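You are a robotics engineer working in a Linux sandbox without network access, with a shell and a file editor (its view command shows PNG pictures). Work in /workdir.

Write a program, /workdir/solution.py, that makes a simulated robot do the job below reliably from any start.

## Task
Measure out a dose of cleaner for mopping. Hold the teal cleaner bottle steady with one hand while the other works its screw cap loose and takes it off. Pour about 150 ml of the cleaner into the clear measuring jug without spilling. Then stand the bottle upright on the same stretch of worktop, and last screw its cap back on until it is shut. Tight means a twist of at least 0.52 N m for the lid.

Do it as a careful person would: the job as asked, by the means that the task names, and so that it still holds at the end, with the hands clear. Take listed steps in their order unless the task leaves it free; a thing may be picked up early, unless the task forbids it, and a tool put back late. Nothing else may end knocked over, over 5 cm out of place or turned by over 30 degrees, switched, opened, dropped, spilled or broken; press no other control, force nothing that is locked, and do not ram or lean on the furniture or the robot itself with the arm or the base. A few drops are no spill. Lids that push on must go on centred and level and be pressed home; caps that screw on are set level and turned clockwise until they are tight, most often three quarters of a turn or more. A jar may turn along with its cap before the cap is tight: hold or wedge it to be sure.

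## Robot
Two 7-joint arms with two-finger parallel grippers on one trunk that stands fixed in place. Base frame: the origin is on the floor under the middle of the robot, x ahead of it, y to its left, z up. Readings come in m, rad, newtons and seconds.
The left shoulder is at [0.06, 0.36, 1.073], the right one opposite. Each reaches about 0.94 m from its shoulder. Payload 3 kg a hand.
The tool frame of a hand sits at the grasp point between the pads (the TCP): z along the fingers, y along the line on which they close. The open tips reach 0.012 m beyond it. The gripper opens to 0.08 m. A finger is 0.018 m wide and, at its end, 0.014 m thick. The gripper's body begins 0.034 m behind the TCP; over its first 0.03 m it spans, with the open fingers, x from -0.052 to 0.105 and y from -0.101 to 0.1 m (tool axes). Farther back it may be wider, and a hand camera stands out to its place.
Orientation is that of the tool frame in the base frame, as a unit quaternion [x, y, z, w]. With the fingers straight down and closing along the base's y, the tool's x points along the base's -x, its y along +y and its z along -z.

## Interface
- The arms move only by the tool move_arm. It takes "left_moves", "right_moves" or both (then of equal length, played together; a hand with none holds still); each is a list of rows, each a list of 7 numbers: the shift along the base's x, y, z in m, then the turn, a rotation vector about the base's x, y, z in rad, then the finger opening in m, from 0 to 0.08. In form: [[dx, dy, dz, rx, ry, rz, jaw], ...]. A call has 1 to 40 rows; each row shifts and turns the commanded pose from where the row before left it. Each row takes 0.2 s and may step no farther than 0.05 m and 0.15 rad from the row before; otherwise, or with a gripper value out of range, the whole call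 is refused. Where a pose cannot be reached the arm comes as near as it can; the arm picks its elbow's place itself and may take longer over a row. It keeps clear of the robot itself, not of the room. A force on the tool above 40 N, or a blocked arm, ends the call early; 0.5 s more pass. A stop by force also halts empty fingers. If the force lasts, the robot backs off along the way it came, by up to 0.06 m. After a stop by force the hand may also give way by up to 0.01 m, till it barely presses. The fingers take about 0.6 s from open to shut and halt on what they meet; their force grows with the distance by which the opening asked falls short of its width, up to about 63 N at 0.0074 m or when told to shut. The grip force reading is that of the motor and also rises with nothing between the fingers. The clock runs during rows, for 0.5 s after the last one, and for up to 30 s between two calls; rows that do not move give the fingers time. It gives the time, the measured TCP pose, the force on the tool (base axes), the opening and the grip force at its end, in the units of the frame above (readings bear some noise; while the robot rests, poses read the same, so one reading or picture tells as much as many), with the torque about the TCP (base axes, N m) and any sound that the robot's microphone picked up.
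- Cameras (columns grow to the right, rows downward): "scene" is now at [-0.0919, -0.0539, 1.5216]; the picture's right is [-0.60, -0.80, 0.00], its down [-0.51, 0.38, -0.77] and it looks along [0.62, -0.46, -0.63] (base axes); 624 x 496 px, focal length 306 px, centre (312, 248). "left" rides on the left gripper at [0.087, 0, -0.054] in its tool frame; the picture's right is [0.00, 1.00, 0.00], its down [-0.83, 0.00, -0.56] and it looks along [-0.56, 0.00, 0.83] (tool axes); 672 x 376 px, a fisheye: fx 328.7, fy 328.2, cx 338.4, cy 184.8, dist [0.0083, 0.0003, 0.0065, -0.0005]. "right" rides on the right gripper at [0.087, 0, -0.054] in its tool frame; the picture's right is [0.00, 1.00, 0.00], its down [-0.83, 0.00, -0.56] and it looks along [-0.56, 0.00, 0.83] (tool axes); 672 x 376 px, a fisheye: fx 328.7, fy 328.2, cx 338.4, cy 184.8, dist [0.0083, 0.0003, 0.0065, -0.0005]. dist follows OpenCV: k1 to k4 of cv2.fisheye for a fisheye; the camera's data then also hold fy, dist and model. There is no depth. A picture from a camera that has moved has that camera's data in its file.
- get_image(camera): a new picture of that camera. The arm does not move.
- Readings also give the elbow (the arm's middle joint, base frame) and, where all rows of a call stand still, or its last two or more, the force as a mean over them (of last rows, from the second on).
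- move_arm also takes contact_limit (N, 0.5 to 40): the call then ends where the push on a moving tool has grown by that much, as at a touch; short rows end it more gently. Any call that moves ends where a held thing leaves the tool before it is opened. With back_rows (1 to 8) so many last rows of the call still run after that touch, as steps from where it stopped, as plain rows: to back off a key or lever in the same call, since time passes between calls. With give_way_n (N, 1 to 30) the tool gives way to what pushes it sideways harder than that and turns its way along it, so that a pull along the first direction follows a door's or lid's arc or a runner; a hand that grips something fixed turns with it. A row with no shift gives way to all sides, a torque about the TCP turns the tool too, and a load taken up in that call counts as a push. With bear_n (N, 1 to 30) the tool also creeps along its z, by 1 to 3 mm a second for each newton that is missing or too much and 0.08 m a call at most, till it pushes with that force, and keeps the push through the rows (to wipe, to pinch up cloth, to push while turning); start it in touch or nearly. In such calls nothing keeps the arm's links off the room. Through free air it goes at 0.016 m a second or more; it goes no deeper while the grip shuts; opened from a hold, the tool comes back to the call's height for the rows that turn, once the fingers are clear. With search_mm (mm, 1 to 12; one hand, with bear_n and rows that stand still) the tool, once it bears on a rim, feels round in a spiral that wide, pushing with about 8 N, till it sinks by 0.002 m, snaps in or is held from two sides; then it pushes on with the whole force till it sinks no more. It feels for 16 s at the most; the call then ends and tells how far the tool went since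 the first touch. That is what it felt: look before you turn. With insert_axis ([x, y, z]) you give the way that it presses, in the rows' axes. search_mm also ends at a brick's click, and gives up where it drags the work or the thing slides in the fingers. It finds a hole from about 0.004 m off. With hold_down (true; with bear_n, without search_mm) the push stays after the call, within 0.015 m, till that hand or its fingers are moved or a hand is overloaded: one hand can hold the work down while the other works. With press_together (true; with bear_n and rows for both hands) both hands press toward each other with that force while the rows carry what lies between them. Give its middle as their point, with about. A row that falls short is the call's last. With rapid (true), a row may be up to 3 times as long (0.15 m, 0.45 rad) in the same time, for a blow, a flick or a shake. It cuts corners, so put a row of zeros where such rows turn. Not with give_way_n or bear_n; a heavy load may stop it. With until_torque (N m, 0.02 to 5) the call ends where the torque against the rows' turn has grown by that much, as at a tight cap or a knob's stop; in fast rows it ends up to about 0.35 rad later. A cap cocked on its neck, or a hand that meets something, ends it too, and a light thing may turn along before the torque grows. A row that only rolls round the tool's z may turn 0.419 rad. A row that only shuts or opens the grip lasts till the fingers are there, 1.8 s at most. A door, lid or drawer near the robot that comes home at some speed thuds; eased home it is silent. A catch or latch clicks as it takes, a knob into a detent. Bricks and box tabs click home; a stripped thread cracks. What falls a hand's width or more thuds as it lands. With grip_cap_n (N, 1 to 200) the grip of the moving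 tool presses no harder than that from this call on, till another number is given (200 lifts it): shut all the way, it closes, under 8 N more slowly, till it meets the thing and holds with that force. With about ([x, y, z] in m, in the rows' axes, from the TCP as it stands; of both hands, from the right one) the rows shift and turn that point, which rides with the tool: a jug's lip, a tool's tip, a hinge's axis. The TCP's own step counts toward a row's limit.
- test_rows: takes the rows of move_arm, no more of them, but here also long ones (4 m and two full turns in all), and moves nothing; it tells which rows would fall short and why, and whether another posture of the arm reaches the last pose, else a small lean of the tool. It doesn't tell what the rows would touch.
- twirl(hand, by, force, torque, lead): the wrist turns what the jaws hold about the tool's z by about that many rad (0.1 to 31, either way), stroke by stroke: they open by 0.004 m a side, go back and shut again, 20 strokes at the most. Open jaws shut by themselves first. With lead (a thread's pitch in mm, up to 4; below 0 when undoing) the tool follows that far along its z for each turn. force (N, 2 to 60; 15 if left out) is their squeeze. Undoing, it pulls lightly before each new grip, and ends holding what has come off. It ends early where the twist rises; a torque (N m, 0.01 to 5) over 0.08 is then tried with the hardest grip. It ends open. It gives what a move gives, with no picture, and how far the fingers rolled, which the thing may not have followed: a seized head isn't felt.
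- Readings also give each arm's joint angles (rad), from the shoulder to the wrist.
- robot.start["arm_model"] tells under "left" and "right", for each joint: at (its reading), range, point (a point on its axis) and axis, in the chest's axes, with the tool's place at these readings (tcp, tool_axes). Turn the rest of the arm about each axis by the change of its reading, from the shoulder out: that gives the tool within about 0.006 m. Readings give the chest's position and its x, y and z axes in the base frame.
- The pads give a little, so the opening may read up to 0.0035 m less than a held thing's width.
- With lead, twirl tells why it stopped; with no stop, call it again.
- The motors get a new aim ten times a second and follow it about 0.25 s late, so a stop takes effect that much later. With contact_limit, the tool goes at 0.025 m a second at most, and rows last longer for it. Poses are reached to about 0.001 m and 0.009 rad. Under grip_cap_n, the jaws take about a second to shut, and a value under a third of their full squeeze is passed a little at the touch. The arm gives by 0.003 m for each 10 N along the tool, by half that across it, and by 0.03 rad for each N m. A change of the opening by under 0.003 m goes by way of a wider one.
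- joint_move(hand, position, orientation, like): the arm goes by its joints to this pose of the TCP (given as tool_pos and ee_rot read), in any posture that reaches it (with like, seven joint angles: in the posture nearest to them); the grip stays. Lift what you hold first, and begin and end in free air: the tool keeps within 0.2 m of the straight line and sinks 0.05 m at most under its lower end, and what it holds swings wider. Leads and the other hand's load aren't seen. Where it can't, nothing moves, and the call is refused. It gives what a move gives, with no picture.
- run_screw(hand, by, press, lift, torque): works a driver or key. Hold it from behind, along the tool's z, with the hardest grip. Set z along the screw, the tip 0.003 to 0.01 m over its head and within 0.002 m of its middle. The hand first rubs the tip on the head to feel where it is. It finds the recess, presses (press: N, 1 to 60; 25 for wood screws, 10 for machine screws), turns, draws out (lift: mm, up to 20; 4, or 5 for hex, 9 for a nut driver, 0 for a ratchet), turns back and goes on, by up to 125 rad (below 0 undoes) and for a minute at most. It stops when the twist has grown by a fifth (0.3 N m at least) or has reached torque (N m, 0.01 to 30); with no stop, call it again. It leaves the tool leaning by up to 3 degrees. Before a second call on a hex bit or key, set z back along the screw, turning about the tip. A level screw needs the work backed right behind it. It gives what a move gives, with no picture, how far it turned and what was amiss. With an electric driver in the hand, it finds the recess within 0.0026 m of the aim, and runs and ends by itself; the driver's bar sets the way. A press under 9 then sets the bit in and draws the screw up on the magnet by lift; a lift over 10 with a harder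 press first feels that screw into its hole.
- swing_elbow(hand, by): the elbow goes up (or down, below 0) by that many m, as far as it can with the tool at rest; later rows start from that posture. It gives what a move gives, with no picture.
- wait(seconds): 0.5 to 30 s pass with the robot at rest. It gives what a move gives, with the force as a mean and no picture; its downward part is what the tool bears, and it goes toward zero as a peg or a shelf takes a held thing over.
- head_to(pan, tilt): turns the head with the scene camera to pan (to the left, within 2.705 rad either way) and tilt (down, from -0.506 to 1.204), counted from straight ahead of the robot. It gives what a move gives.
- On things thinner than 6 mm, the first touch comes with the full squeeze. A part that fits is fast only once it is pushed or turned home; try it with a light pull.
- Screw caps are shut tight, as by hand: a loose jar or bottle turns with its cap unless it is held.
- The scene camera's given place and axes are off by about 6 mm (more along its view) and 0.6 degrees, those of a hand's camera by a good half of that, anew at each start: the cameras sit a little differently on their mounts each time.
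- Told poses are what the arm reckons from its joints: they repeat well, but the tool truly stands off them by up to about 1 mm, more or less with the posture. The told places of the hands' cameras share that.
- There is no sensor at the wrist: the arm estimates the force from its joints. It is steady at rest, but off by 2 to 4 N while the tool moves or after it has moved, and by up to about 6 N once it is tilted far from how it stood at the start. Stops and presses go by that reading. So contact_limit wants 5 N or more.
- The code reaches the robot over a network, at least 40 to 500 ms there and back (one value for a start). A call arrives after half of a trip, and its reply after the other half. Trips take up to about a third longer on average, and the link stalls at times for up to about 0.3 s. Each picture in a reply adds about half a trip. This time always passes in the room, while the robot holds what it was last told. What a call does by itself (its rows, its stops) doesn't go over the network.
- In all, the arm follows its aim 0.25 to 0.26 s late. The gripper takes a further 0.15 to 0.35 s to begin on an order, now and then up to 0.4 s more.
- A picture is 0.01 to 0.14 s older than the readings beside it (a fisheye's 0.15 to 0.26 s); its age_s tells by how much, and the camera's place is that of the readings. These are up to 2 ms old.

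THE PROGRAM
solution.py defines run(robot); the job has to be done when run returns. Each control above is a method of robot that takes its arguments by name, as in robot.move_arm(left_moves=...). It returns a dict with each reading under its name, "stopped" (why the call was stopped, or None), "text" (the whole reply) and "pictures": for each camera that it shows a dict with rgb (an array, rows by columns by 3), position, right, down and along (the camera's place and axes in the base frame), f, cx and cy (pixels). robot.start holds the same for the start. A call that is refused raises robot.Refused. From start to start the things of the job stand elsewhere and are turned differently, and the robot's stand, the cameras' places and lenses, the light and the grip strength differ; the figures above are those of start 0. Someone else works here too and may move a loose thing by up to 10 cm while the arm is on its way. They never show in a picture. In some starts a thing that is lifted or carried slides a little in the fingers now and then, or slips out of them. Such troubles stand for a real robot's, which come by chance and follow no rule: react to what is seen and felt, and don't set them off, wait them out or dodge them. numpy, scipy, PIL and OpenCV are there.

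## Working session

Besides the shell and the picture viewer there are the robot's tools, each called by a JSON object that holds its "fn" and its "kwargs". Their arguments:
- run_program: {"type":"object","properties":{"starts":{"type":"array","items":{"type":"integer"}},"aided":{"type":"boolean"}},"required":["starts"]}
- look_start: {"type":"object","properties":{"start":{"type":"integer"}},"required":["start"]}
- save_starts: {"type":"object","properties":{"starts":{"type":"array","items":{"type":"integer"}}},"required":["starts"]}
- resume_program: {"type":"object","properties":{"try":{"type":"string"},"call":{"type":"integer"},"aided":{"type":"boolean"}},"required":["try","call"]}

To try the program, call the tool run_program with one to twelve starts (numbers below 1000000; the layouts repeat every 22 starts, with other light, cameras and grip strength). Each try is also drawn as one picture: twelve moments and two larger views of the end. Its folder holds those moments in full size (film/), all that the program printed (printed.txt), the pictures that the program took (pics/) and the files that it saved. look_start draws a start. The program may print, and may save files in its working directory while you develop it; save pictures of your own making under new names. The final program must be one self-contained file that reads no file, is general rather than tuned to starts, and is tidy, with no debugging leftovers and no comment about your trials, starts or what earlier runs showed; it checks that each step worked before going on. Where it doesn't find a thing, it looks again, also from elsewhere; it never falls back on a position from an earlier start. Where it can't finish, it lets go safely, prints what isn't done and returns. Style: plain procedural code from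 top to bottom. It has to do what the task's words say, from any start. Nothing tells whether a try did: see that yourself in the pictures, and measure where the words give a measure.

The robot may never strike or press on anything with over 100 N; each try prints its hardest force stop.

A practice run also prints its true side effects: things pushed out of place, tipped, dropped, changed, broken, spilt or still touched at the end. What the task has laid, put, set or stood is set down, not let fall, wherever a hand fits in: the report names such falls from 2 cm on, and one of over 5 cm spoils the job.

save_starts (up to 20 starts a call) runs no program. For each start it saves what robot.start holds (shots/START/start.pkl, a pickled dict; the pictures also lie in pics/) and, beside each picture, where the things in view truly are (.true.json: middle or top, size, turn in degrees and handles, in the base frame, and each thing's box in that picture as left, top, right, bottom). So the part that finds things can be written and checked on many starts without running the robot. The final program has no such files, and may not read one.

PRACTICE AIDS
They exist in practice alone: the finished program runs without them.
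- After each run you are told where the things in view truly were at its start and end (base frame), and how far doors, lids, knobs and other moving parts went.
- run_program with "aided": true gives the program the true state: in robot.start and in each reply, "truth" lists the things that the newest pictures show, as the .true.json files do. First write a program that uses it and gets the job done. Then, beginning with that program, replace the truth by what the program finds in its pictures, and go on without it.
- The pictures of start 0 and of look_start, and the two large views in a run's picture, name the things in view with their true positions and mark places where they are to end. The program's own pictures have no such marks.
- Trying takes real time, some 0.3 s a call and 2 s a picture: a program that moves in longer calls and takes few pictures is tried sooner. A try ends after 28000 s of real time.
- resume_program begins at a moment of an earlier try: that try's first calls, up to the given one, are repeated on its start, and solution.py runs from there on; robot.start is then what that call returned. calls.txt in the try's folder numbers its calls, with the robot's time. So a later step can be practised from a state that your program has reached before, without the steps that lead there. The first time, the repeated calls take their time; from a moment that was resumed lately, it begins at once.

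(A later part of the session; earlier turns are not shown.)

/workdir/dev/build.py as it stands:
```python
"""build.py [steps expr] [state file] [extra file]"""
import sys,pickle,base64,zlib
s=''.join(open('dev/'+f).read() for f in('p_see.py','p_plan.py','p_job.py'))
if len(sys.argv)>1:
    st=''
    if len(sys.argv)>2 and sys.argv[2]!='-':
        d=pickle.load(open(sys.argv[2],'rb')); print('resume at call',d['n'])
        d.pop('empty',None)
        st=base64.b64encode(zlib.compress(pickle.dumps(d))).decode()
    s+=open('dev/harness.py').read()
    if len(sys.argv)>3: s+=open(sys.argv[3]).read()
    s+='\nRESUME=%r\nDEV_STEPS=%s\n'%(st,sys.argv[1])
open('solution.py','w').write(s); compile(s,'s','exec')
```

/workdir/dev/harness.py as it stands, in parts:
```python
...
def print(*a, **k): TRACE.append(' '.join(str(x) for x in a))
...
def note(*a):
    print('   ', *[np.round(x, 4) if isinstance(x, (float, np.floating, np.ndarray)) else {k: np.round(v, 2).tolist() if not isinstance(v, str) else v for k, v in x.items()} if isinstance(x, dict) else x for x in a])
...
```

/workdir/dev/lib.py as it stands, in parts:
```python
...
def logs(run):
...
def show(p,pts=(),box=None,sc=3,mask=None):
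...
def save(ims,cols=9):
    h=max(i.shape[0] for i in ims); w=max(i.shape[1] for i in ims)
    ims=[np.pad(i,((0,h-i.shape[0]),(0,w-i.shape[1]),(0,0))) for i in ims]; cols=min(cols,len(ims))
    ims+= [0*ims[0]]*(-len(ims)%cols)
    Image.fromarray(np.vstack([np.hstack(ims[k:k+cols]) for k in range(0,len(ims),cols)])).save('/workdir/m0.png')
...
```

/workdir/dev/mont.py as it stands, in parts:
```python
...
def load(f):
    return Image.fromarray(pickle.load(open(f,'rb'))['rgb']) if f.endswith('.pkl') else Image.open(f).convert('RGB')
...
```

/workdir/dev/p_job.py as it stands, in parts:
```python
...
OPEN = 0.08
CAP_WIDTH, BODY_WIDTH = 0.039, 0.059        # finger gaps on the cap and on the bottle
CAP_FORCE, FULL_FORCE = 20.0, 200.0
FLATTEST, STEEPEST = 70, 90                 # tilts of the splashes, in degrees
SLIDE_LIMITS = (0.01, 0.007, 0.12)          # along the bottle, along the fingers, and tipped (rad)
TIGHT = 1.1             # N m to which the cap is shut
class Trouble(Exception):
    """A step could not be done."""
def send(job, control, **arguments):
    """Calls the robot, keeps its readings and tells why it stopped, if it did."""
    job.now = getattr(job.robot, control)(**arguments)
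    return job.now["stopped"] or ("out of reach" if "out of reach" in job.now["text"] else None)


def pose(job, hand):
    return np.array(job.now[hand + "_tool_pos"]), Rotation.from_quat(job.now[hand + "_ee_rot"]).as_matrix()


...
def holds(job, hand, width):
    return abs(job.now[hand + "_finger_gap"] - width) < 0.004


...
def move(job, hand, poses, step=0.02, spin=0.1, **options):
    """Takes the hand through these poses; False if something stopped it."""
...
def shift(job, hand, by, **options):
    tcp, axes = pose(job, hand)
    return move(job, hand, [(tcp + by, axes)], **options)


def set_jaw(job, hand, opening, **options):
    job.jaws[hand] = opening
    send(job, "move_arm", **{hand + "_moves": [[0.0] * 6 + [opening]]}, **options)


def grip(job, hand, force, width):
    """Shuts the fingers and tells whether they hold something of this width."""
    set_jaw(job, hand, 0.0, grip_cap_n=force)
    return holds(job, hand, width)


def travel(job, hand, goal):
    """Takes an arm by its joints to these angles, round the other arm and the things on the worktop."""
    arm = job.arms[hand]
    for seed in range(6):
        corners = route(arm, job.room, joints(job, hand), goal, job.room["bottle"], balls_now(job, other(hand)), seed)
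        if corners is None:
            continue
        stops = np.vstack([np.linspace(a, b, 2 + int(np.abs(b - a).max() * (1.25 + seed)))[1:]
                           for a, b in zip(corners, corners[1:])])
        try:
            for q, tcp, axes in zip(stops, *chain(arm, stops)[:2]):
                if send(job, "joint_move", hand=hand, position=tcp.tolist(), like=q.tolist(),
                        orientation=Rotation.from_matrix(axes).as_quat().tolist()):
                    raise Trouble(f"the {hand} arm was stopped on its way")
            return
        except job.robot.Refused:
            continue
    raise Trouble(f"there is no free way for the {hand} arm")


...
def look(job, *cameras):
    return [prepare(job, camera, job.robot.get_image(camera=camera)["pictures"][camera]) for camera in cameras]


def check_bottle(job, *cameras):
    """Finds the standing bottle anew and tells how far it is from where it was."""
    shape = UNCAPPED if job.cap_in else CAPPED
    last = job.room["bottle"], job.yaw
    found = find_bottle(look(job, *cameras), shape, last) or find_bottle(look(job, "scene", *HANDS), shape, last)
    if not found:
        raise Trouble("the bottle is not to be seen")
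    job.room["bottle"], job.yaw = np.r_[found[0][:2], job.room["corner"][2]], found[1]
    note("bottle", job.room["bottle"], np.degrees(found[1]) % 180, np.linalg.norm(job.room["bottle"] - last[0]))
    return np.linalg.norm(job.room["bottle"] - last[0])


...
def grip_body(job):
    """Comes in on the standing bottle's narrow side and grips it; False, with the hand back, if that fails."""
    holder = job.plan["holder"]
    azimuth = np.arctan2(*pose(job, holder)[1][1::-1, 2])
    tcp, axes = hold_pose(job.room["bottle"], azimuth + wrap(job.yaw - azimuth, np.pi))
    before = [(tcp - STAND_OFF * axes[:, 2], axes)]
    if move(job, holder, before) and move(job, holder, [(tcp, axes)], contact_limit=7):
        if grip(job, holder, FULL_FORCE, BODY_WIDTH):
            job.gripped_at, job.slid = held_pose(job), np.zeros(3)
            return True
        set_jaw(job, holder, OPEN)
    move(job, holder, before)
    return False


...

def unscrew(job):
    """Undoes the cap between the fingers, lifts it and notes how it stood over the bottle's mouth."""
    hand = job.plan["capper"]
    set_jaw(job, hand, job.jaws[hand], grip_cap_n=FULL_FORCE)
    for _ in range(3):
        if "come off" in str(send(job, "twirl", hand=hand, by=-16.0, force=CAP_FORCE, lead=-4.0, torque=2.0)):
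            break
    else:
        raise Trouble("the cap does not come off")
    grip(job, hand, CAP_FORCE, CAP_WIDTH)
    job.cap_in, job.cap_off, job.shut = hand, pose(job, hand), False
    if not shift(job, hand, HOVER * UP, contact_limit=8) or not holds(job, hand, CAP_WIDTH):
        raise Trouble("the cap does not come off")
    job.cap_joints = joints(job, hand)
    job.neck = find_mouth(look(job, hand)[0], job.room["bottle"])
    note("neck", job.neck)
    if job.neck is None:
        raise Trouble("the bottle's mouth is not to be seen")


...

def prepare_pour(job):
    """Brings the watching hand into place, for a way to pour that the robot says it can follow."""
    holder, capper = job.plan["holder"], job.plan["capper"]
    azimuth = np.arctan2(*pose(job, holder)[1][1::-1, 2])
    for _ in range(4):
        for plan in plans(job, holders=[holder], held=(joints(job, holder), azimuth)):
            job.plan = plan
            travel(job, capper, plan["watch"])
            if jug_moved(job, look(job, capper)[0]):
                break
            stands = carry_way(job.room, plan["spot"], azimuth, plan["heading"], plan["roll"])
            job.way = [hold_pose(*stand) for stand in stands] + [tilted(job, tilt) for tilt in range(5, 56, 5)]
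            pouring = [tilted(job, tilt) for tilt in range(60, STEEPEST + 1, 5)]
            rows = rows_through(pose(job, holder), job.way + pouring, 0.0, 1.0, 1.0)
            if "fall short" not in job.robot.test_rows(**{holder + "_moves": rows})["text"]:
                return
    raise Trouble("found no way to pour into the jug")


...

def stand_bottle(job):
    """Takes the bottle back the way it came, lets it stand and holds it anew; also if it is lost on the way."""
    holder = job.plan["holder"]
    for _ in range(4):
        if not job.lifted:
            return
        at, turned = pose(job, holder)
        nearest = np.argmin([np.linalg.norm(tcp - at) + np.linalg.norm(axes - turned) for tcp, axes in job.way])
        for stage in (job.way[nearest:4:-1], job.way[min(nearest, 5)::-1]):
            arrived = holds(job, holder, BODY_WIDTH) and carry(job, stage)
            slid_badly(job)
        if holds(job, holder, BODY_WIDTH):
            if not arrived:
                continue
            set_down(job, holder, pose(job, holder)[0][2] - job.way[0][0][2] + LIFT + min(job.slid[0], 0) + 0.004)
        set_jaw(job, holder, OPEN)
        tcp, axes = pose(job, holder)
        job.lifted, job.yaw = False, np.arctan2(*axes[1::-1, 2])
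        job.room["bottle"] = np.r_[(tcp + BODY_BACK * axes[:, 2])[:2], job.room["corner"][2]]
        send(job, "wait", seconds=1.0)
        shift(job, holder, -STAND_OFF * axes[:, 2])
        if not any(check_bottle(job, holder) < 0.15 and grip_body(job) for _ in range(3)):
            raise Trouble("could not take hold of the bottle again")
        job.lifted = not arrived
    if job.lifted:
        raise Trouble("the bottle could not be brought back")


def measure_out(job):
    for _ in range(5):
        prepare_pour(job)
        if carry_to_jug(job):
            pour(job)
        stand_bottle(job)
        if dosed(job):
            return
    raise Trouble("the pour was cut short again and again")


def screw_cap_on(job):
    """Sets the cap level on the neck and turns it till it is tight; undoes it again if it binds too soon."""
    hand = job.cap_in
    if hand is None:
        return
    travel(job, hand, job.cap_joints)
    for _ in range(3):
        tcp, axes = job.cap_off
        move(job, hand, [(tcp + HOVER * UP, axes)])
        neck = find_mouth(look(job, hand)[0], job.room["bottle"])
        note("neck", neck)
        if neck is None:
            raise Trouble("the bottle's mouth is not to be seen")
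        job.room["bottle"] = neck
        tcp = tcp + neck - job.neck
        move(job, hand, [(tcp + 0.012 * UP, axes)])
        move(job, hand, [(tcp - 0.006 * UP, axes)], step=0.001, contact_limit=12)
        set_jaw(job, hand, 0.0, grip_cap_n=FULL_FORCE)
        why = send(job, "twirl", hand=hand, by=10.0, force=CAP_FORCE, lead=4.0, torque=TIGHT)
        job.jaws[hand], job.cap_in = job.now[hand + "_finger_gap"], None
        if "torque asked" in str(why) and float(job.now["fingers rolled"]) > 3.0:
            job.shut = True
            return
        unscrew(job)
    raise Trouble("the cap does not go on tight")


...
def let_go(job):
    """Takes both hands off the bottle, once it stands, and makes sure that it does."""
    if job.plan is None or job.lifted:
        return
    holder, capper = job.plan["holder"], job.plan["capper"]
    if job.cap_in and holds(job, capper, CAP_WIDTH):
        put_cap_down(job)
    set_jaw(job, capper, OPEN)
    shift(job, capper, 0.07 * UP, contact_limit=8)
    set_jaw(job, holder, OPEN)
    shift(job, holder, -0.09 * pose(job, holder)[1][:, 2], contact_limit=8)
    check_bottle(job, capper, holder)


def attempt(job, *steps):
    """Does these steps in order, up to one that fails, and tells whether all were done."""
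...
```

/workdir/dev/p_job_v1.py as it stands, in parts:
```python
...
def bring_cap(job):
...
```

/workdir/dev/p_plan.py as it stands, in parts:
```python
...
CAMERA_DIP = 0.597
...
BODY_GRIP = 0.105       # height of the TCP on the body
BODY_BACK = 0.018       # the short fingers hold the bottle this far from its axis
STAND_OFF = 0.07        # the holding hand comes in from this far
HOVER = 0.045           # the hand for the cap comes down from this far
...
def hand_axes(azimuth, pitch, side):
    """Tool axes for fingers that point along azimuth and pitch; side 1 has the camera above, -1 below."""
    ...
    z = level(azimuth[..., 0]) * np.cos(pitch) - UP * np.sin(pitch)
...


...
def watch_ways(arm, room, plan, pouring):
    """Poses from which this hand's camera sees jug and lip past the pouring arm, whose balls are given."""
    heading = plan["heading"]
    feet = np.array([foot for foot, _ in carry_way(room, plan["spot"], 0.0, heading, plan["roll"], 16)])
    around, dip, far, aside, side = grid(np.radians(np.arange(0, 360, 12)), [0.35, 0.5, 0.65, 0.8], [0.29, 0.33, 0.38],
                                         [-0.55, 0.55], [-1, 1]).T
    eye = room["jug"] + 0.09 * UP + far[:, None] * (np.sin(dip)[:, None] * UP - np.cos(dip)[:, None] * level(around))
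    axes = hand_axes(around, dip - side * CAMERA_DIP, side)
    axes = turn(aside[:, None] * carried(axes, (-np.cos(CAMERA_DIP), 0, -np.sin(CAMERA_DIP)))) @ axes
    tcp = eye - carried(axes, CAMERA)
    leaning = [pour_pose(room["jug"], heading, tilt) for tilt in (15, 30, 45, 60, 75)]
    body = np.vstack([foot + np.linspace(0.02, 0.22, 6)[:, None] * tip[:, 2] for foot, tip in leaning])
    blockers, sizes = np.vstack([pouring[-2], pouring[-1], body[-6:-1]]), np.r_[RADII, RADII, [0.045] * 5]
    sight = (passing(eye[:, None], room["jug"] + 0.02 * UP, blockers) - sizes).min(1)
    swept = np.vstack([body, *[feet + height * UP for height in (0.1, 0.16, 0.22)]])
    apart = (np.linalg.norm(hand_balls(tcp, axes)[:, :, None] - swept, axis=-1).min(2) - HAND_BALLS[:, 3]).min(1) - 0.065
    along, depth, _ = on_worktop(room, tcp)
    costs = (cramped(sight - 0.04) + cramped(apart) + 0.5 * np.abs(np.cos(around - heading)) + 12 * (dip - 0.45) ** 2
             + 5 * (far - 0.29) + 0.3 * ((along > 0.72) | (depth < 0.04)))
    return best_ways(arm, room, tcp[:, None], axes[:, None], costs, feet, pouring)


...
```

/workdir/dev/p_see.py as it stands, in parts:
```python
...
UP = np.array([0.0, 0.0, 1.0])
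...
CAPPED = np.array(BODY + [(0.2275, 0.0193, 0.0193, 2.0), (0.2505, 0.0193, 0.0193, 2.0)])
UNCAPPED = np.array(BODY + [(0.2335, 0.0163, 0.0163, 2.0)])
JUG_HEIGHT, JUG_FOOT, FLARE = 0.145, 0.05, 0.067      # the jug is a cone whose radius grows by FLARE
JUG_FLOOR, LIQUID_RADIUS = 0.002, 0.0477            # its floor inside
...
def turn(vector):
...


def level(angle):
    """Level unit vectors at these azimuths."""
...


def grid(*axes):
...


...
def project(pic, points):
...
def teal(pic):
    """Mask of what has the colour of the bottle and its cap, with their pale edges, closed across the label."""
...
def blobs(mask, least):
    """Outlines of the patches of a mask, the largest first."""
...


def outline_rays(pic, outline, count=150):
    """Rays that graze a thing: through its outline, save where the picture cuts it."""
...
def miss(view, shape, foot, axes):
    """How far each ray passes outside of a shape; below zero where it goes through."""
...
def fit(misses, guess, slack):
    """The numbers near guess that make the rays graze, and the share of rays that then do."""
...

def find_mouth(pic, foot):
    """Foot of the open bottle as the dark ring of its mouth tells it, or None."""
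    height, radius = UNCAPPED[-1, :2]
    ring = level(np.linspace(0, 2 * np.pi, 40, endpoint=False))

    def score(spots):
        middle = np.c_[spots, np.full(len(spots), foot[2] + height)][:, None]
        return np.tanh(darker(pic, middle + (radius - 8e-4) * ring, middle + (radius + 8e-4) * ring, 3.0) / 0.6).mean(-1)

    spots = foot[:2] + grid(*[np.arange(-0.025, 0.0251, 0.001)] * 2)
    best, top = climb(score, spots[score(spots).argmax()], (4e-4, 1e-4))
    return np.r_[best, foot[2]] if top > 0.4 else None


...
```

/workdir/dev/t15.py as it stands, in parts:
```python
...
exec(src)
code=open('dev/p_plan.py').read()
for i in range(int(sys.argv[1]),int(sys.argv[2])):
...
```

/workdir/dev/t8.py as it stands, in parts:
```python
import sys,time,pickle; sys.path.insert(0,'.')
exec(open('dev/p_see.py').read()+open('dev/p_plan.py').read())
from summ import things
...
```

```bash
cd /workdir; python3 - <<'E'
import re
p='dev/p_plan.py'; s=open(p).read()
old=s[s.index("    around, dip, far, aside, side = grid("):s.index("    axes = turn(aside[:, None]")]
new='''    around, dip, far, aside = grid(np.radians(np.arange(0, 360, 8)), [0.35, 0.45, 0.55, 0.65, 0.8], [0.29, 0.33, 0.38],
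                                   [-0.55, 0.55]).T
    eye = room["jug"] + 0.09 * UP + far[:, None] * (np.sin(dip)[:, None] * UP - np.cos(dip)[:, None] * level(around))
    axes = hand_axes(around, dip + CAMERA_DIP, -1)
'''
s=s.replace(old,new); open(p,'w').write(s)

p='dev/p_see.py'; s=open(p).read()
s=s.replace('''JUG_HEIGHT, JUG_FOOT, FLARE''','''CAP = CAPPED[-2:] - [CAPPED[-2, 0], 0, 0, 0]
JUG_HEIGHT, JUG_FOOT, FLARE''',1)
s=s.replace('''def find_mouth(pic, foot):''','''def cap_misses(view, middle, axes):
    return miss(view, CAP, middle - CAP[-1, 0] / 2 * axes[:, 2], axes)


def find_held_cap(pic):
    """Middle and turn (tool axes) of the cap between the fingers of this camera's hand, or None."""
    tcp, axes = pic["cap"]
    middle = project(pic, tcp)
    outlines = [outline for outline in blobs(teal(pic), 3000)
                if cv2.pointPolygonTest(outline.astype(np.float32), middle.tolist(), True) > -30]
    if not outlines:
        return None
    view = outline_rays(pic, outlines[0][np.linalg.norm(outlines[0] - middle, axis=1) < 125])

    def misses(x):
        return 5 * cap_misses(view, tcp + axes @ x[:3], axes @ turn([0, x[3], 0]))

    fits = [fit(misses, [0, 0, out, 0], np.array([0.01, 0.002, 0.01, 0.3])) for out in (0.003, 0.012)]
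    best, share = max(fits, key=lambda found: found[1])
    pic["dbg"] = share, best
    return (best[:3], turn([0, best[3], 0])) if share > 0.5 else None


def find_mouth(pic, foot):''',1)
open(p,'w').write(s)
E
cat > dev/c1.py <<'E'
exec(open('/workdir/dev/lib.py').read())
ims=[]
for run in sorted(sum([glob.glob(f'runs/{r}*/log.pkl') for r in sys.argv[1:]],[])):
    L=logs(run.split('/')[1]); o=run.split('/')[1]
    for n,p in L.items():
        if 'cap' in p and p['e']['who'].startswith(('unscrew','screw_cap_on','prepare_pour','set_cap','exp')):
            t=time.time(); f=find_held_cap(p); tcp,R=p['cap']
            T=p['e']['truth'].get('lid')
            o+='\n  #%d %s %s'%(n,p['e']['who'][:7],'none' if 'dbg' not in p else '%.2f %s tip %.1f'%(p['dbg'][0],(1000*p['dbg'][1][:3]).round(1),np.degrees(p['dbg'][1][3])))+(' true %s tilt %d'%((1000*(np.array(T['centre'])-tcp)@R).round(1),T['tilt']) if T else '')+' %.1fs'%(time.time()-t)
            if f and len(ims)<12 and not p['e']['who'].startswith('prep'):
                ring=0.0193*level(np.linspace(0,6.28,40)); pts=tcp+(f[0]+np.vstack([ring+0.0115*UP,ring-0.0115*UP])@f[1].T)@R.T
                ims.append(show(p,[pts],(230,130,450,376),1.5 and 2,mask=None))
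    print(o,flush=True)
save(ims,4)
E
python3 dev/c1.py 024
```

```text
024_start105
  #38 unscrew 0.79 [1.2 0.2 4.5] tip 0.8 true [0.1 0.3 4.4] tilt 0 0.1s
  #46 prepare 0.66 [3.  0.2 5. ] tip 1.1 true [-0.9  0.5  3.8] tilt 99 0.1s
  #108 screw_c 0.78 [1.2 0.6 4.3] tip 0.8 true [-0.5  0.8  4.8] tilt 0 0.1s
024_start106
  #39 unscrew 0.79 [2.8 1.2 4.2] tip -2.8 true [-0.  -0.5  3.6] tilt 0 0.1s
  #43 prepare 0.43 [13.   2.6 -0.9] tip -3.1 true [-0.1  0.2  3.8] tilt 33 0.2s
  #98 screw_c 0.77 [2.9 1.5 3.9] tip 0.1 true [-0.2  0.1  3.1] tilt 0 0.1s
024_start108
  #37 unscrew 0.91 [ 1.7 -1.   3.9] tip 1.0 true [0.5 0.2 3.5] tilt 0 0.1s
  #53 screw_c none 0.0s
024_start109
  #38 unscrew 0.81 [ 3.  -0.   4.3] tip -1.3 true [0.2 1.  4.1] tilt 0 0.2s
  #45 prepare 0.80 [-0.5 -0.9  5.4] tip -3.9 true [-0.  -1.4  4.3] tilt 34 0.1s
  #103 screw_c 0.95 [2.5 0.4 4.1] tip 0.1 true [-0.3  0.7  3.6] tilt 1 0.1s
024_start110
  #38 unscrew 0.98 [-0.3  0.6  4.2] tip 0.1 true [-1.1  1.   3.9] tilt 0 0.1s
  #42 prepare 0.49 [0.8 0.4 3.7] tip 3.6 true [-0.2  0.1  4.1] tilt 34 0.2s
  #97 screw_c 0.97 [-0.2  0.5  3.9] tip 1.1 true [-1.2  0.7  4. ] tilt 0 0.1s
024_start111
  #40 unscrew 0.81 [ 0.4 -1.   5. ] tip 1.0 true [0.6 0.  3.9] tilt 0 0.2s
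  #45 prepare 0.95 [ 3.  -0.7  4.1] tip 0.6 true [-0.6  0.1  3.8] tilt 29 0.1s
  #101 screw_c 0.70 [ 1.  -0.8  5. ] tip 0.0 true [0.6 0.  4.3] tilt 0 0.1s
024_start112
  #36 unscrew 0.73 [ 3.  -1.4  6.6] tip -2.2 true [ 0.3 -0.4  5.2] tilt 0 0.1s
  #39 prepare 0.80 [ 1.2 -0.   6.6] tip 0.2 true [-0.7  0.9  5.6] tilt 26 0.1s
  #58 prepare 0.85 [ 0.9 -0.1  7. ] tip -2.0 true [-0.5  0.8  5.5] tilt 26 0.1s
  #112 screw_c 0.78 [ 3.8 -1.2  5.6] tip 0.1 true [ 0.5 -0.4  4.9] tilt 1 0.1s
024_start113
  #39 unscrew 0.67 [-0.2  0.4  3.1] tip -0.7 true [-0.6  0.2  2.8] tilt 0 0.1s
  #43 prepare 0.49 [3.5 1.8 2.9] tip -3.3 true [-0.1  0.2  2.5] tilt 34 0.1s
  #98 screw_c 0.75 [-0.1  0.1  3.1] tip 0.2 true [-0.2  0.2  3.2] tilt 0 0.2s
024_start114
  #37 unscrew 0.76 [ 2.9 -0.3  4.3] tip -1.2 true [ 0.6 -0.3  3.1] tilt 0 0.1s
  #40 prepare 0.84 [1.4 0.5 4.8] tip -0.6 true [ 0.2 -0.2  3.5] tilt 26 0.1s
  #64 prepare 0.89 [1.6 0.3 4.6] tip -0.2 true [ 0.1 -0.3  3.6] tilt 26 0.1s
  #98 prepare 0.85 [1.5 0.4 4.6] tip 0.3 true [ 0.1 -0.4  3.5] tilt 26 0.1s
  #138 prepare 0.89 [1.3 0.4 4.8] tip -0.6 true [ 0.  -0.4  3.5] tilt 26 0.2s
  #156 prepare 0.92 [1.5 0.4 4.5] tip -0.2 true [ 0.  -0.4  3.5] tilt 26 0.1s
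  #186 screw_c 0.74 [2.6 0.1 4.5] tip -0.5 true [0.  0.  3.3] tilt 0 0.1s
024_start120
  #39 unscrew 0.71 [1.3 1.2 4.1] tip -0.2 true [0.7 0.  3.3] tilt 1 0.1s
  #42 prepare 0.84 [ 1.4 -0.1  3.8] tip 0.5 true [-0.2  0.1  3.6] tilt 26 0.1s
  #93 screw_c 0.71 [1.8 1.1 4. ] tip 0.2 true [0.7 0.5 4. ] tilt 1 0.2s
024_start126
  #38 unscrew 0.88 [ 0.1 -0.7  3. ] tip -0.5 true [-0.4  0.   2.9] tilt 0 0.1s
  #45 prepare 0.80 [ 1.5 -1.3  4.5] tip 1.0 true [-0.6 -0.5  3.6] tilt 99 0.1s
  #103 screw_c 0.88 [ 0.3 -0.7  3.6] tip 0.0 true [-0.3  0.1  3.3] tilt 0 0.1s
024_start99
  #37 unscrew 0.79 [3.3 0.1 3.7] tip -0.6 true [1.  0.6 2.8] tilt 0 0.1s
  #41 prepare 0.70 [2.5 0.2 4.2] tip -2.4 true [1.2 0.  2.6] tilt 34 0.1s
  #96 screw_c 0.80 [3.  0.1 4. ] tip -0.6 true [ 0.7 -0.2  2.9] tilt 0 0.1s
```

View /workdir/m0.png

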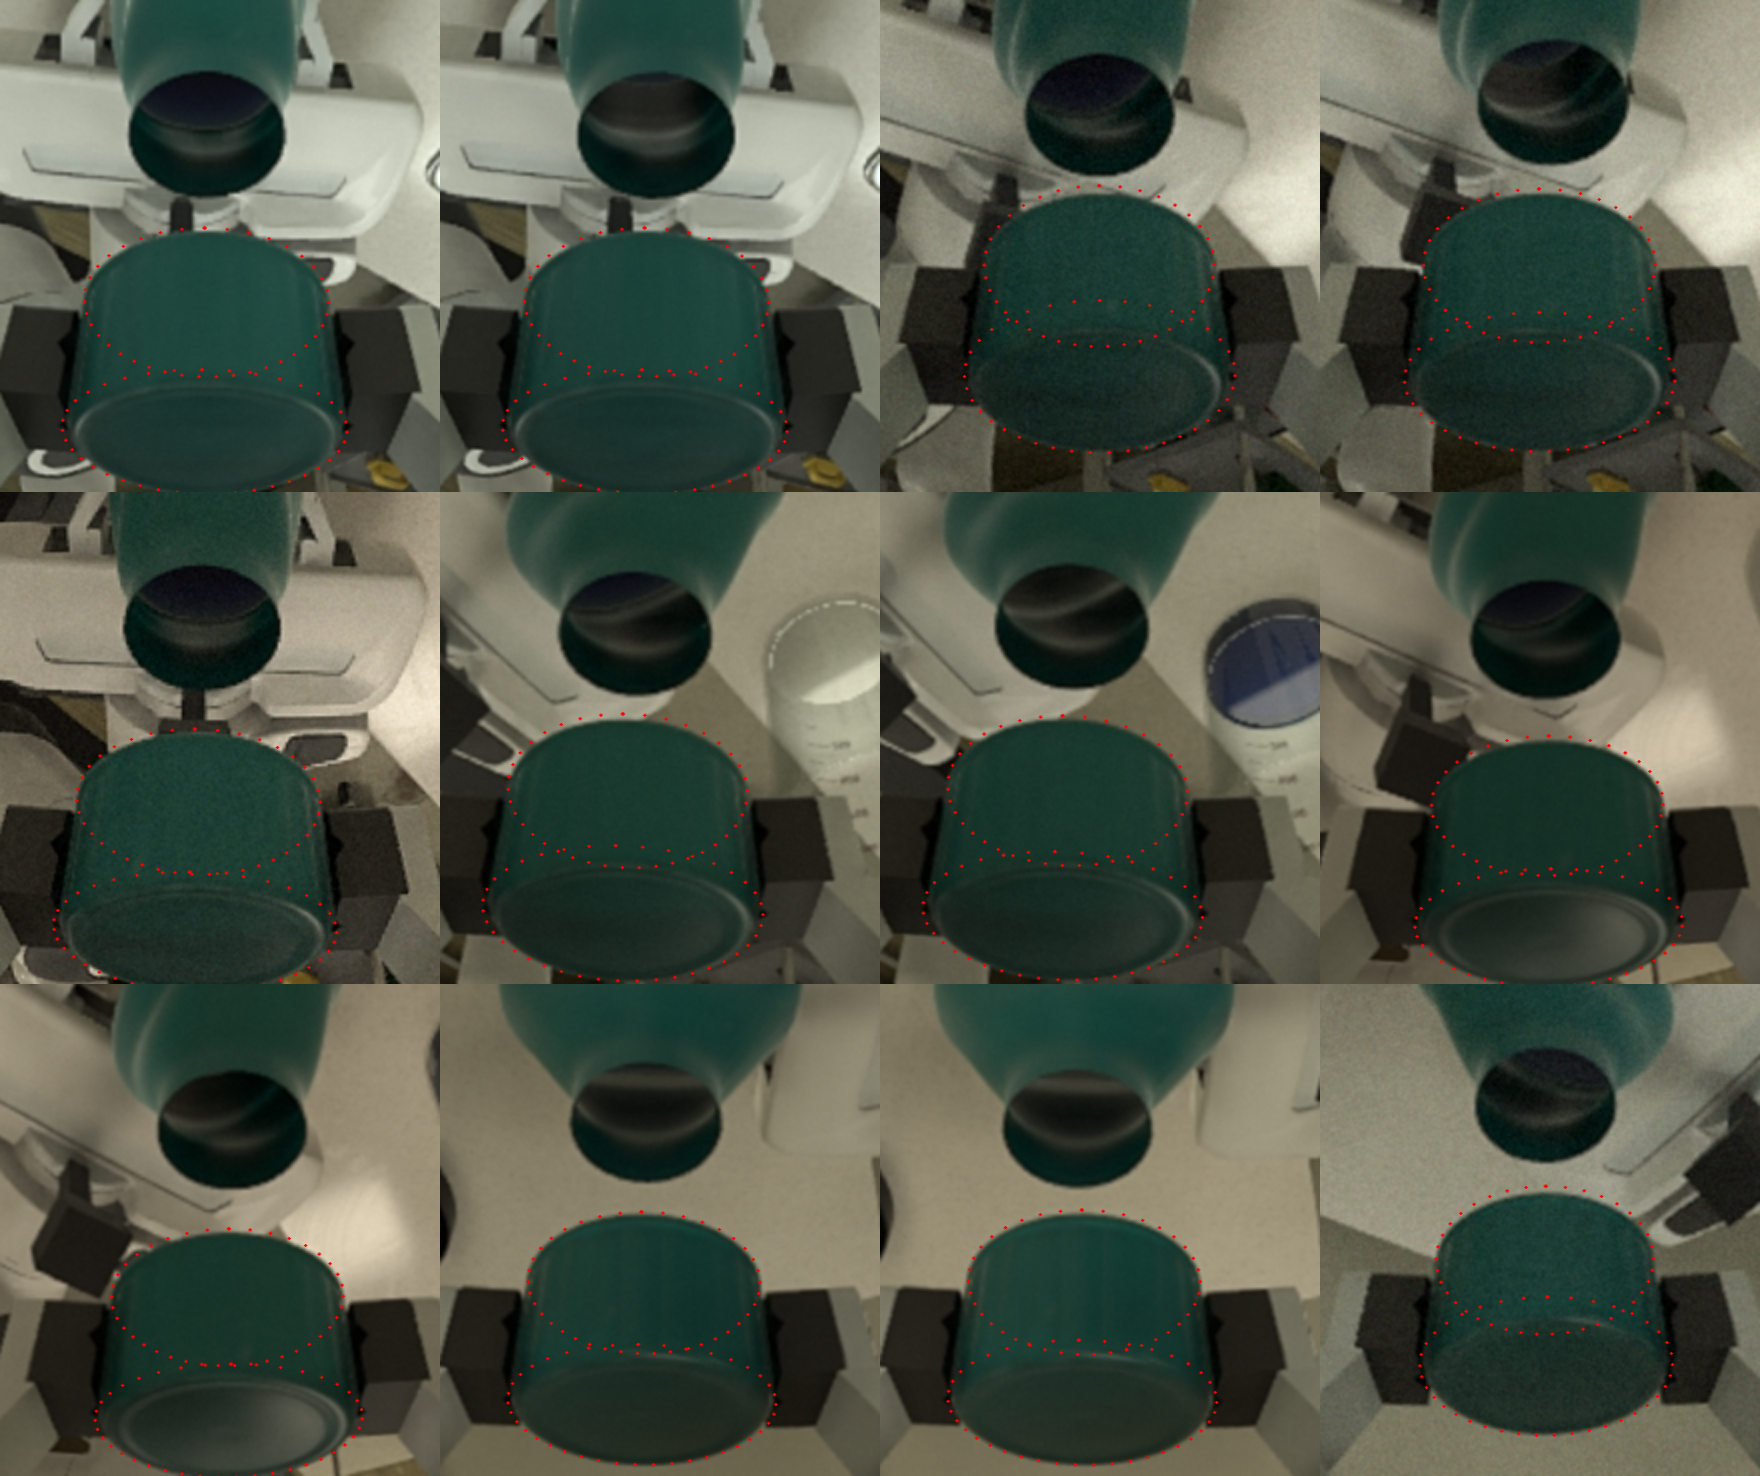

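```bash
cd /workdir; python3 - <<'E'
p='dev/p_job.py'; s=open(p).read()
def rep(a,b,n=1):
    global s
    assert s.count(a)>=1,a
    s=s.replace(a,b) if n==0 else s.replace(a,b,n)
rep('''                if send(job, "joint_move", hand=hand, position=tcp.tolist(), like=q.tolist(),
                        orientation=Rotation.from_matrix(axes).as_quat().tolist()):
                    raise Trouble(f"the {hand} arm was stopped on its way")
''','''                why = send(job, "joint_move", hand=hand, position=tcp.tolist(), like=q.tolist(),
                           orientation=Rotation.from_matrix(axes).as_quat().tolist())
                if why and "left the tool" in why:
                    return
                if why:
                    raise Trouble(f"the {hand} arm was stopped on its way")
''')
rep('''    """Takes an arm by its joints to these angles, round the other arm and the things on the worktop."""''',
    '''    """Takes an arm by its joints to these angles, round what is in the way; it halts if it loses its load."""''')
rep("shape = UNCAPPED if job.cap_in else CAPPED","shape = CAPPED if job.shut else UNCAPPED")
rep('''    job.neck = find_mouth(look(job, hand)[0], job.room["bottle"])
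    note("neck", job.neck)
    if job.neck is None:
        raise Trouble("the bottle's mouth is not to be seen")
''','''    job.neck, job.seat = look_at_neck(job)
''')
rep('''def unscrew(job):''','''def look_at_neck(job):
    """The open bottle's foot and the cap's seat in the fingers; if need be, as seen from higher up."""
    for _ in range(3):
        pic = look(job, job.cap_in)[0]
        neck, seat = find_mouth(pic, job.room["bottle"]), find_held_cap(pic)
        note("neck", neck, pic.get("dbg"))
        if neck is not None and seat is not None:
            return neck, seat
        shift(job, job.cap_in, 0.015 * UP)
    raise Trouble("the bottle's mouth or the cap is not to be seen")


def unscrew(job):''')
rep('''def prepare_pour(job):''','''def bring_cap(job, goal):
    """Takes the hand with the cap to these joint angles; a cap that falls is picked up again if it can be."""
    hand = job.plan["capper"]
    travel(job, hand, goal)
    while job.cap_in and not holds(job, hand, CAP_WIDTH):
        job.cap_in = None
        set_jaw(job, hand, OPEN)
        attempt(job, pick_up_cap)
        travel(job, hand, goal)


def pick_up_cap(job):
    raise Trouble("it is lost")


def prepare_pour(job):''')
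rep('''            travel(job, capper, plan["watch"])''','''            bring_cap(job, plan["watch"])''')
old=s[s.index('''        set_jaw(job, holder, OPEN)
        tcp, axes = pose(job, holder)
        job.lifted, job.yaw'''):s.index('''        job.lifted = not arrived''')]
rep(old,'''        set_jaw(job, holder, OPEN)
        job.lifted = False
        grip_anew(job)
''')
rep('''def stand_bottle(job):''','''def grip_anew(job):
    """Backs off from the bottle that it has let go, makes sure that it stands, and grips it again."""
    holder = job.plan["holder"]
    tcp, axes = pose(job, holder)
    out = BODY_BACK + job.slid[1] - job.slid[2] * BODY_GRIP
    left_at = np.r_[(tcp + out * axes[:, 2])[:2], job.room["corner"][2]], np.arctan2(*axes[1::-1, 2])
    job.room["bottle"], job.yaw = left_at
    send(job, "wait", seconds=1.0)
    shift(job, holder, -STAND_OFF * axes[:, 2])
    for doubt in (0.012, 0.0, 0.0):
        off = check_bottle(job, holder)
        if off < doubt:
            job.room["bottle"], job.yaw = left_at
        if off < 0.15 and grip_body(job):
            return
    raise Trouble("could not take hold of the bottle again")


def stand_bottle(job):''')
rep('''def measure_out(job):
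    for _ in range(5):''','''def measure_out(job):
    for _ in range(10):''')
old=s[s.index('def screw_cap_on(job):'):s.index('''        set_jaw(job, hand, 0.0, grip_cap_n=FULL_FORCE)
        why''')]
rep(old,'''def set_cap(job):
    """Sets the cap level on the neck. If it has slid in the fingers, that is allowed for and it is gripped anew."""
    hand = job.cap_in
    tcp, axes = job.cap_off
    move(job, hand, [(tcp + HOVER * UP, axes)])
    job.room["bottle"], (middle, tip) = look_at_neck(job)
    tcp = tcp + job.room["bottle"] - job.neck
    slid = np.linalg.norm(middle - job.seat[0]) > 0.002 or abs(tip - job.seat[1]) > 0.07
    turned = axes @ turn([0, job.seat[1] - tip, 0]) if slid else axes
    over = tcp + slid * (axes @ job.seat[0] - turned @ middle)
    move(job, hand, [(over + 0.025 * UP, turned), (over + 0.012 * UP, turned)])
    move(job, hand, [(over - 0.006 * UP, turned)], step=0.001, contact_limit=12)
    if slid:
        down = pose(job, hand)[0][2] - over[2]
        set_jaw(job, hand, 0.06)
        move(job, hand, [(tcp + down * UP, axes)], step=0.005, contact_limit=8)
        grip(job, hand, CAP_FORCE, CAP_WIDTH)


def screw_cap_on(job):
    """Sets the cap on the neck and turns it till it is tight; undoes it again if it binds too soon."""
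    hand = job.plan["capper"]
    if job.shut:
        return
    for _ in range(3):
        if job.cap_in:
            bring_cap(job, job.cap_joints)
        if not job.cap_in:
            raise Trouble("the cap is not in the hand")
        set_cap(job)
''')
rep('''    set_jaw(job, capper, OPEN)
    shift(job, capper, 0.07 * UP, contact_limit=8)
    set_jaw(job, holder, OPEN)
    shift(job, holder, -0.09 * pose(job, holder)[1][:, 2], contact_limit=8)
    check_bottle(job, capper, holder)
''','''    # A pad can cling to the cap after a hard grip: it slides off when lifted with the jaws barely open.
    for hand, opening, way in ((capper, CAP_WIDTH + 0.008, 0.07 * UP), (holder, OPEN, -0.09 * pose(job, holder)[1][:, 2])):
        set_jaw(job, hand, opening)
        tcp, axes = pose(job, hand)
        if not any(move(job, hand, [(tcp + way, axes)], contact_limit=10) for _ in range(4)):
            raise Trouble(f"the {hand} hand does not come free")
    set_jaw(job, capper, OPEN)
    check_bottle(job, capper, holder)
''')
rep("SLIDE_LIMITS = (0.01, 0.007, 0.12) ","SLIDE_LIMITS = (0.01, 0.008, 0.12) ")
open(p,'w').write(s)
p='dev/p_see.py'; s=open(p).read()
rep("return (best[:3], turn([0, best[3], 0])) if share > 0.5 else None","return (best[:3], best[3]) if share > 0.5 else None")
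rep('"""Middle and turn (tool axes) of the cap between the fingers of this camera\'s hand, or None."""','"""Middle (tool axes) and tip of the cap between the fingers of this camera\'s hand, or None."""')
open(p,'w').write(s)
E
sed -i 's/@f\[1\].T/@turn([0,f[1],0]).T/' dev/c1.py
python3 dev/build.py None
```

```text
(no output)
```

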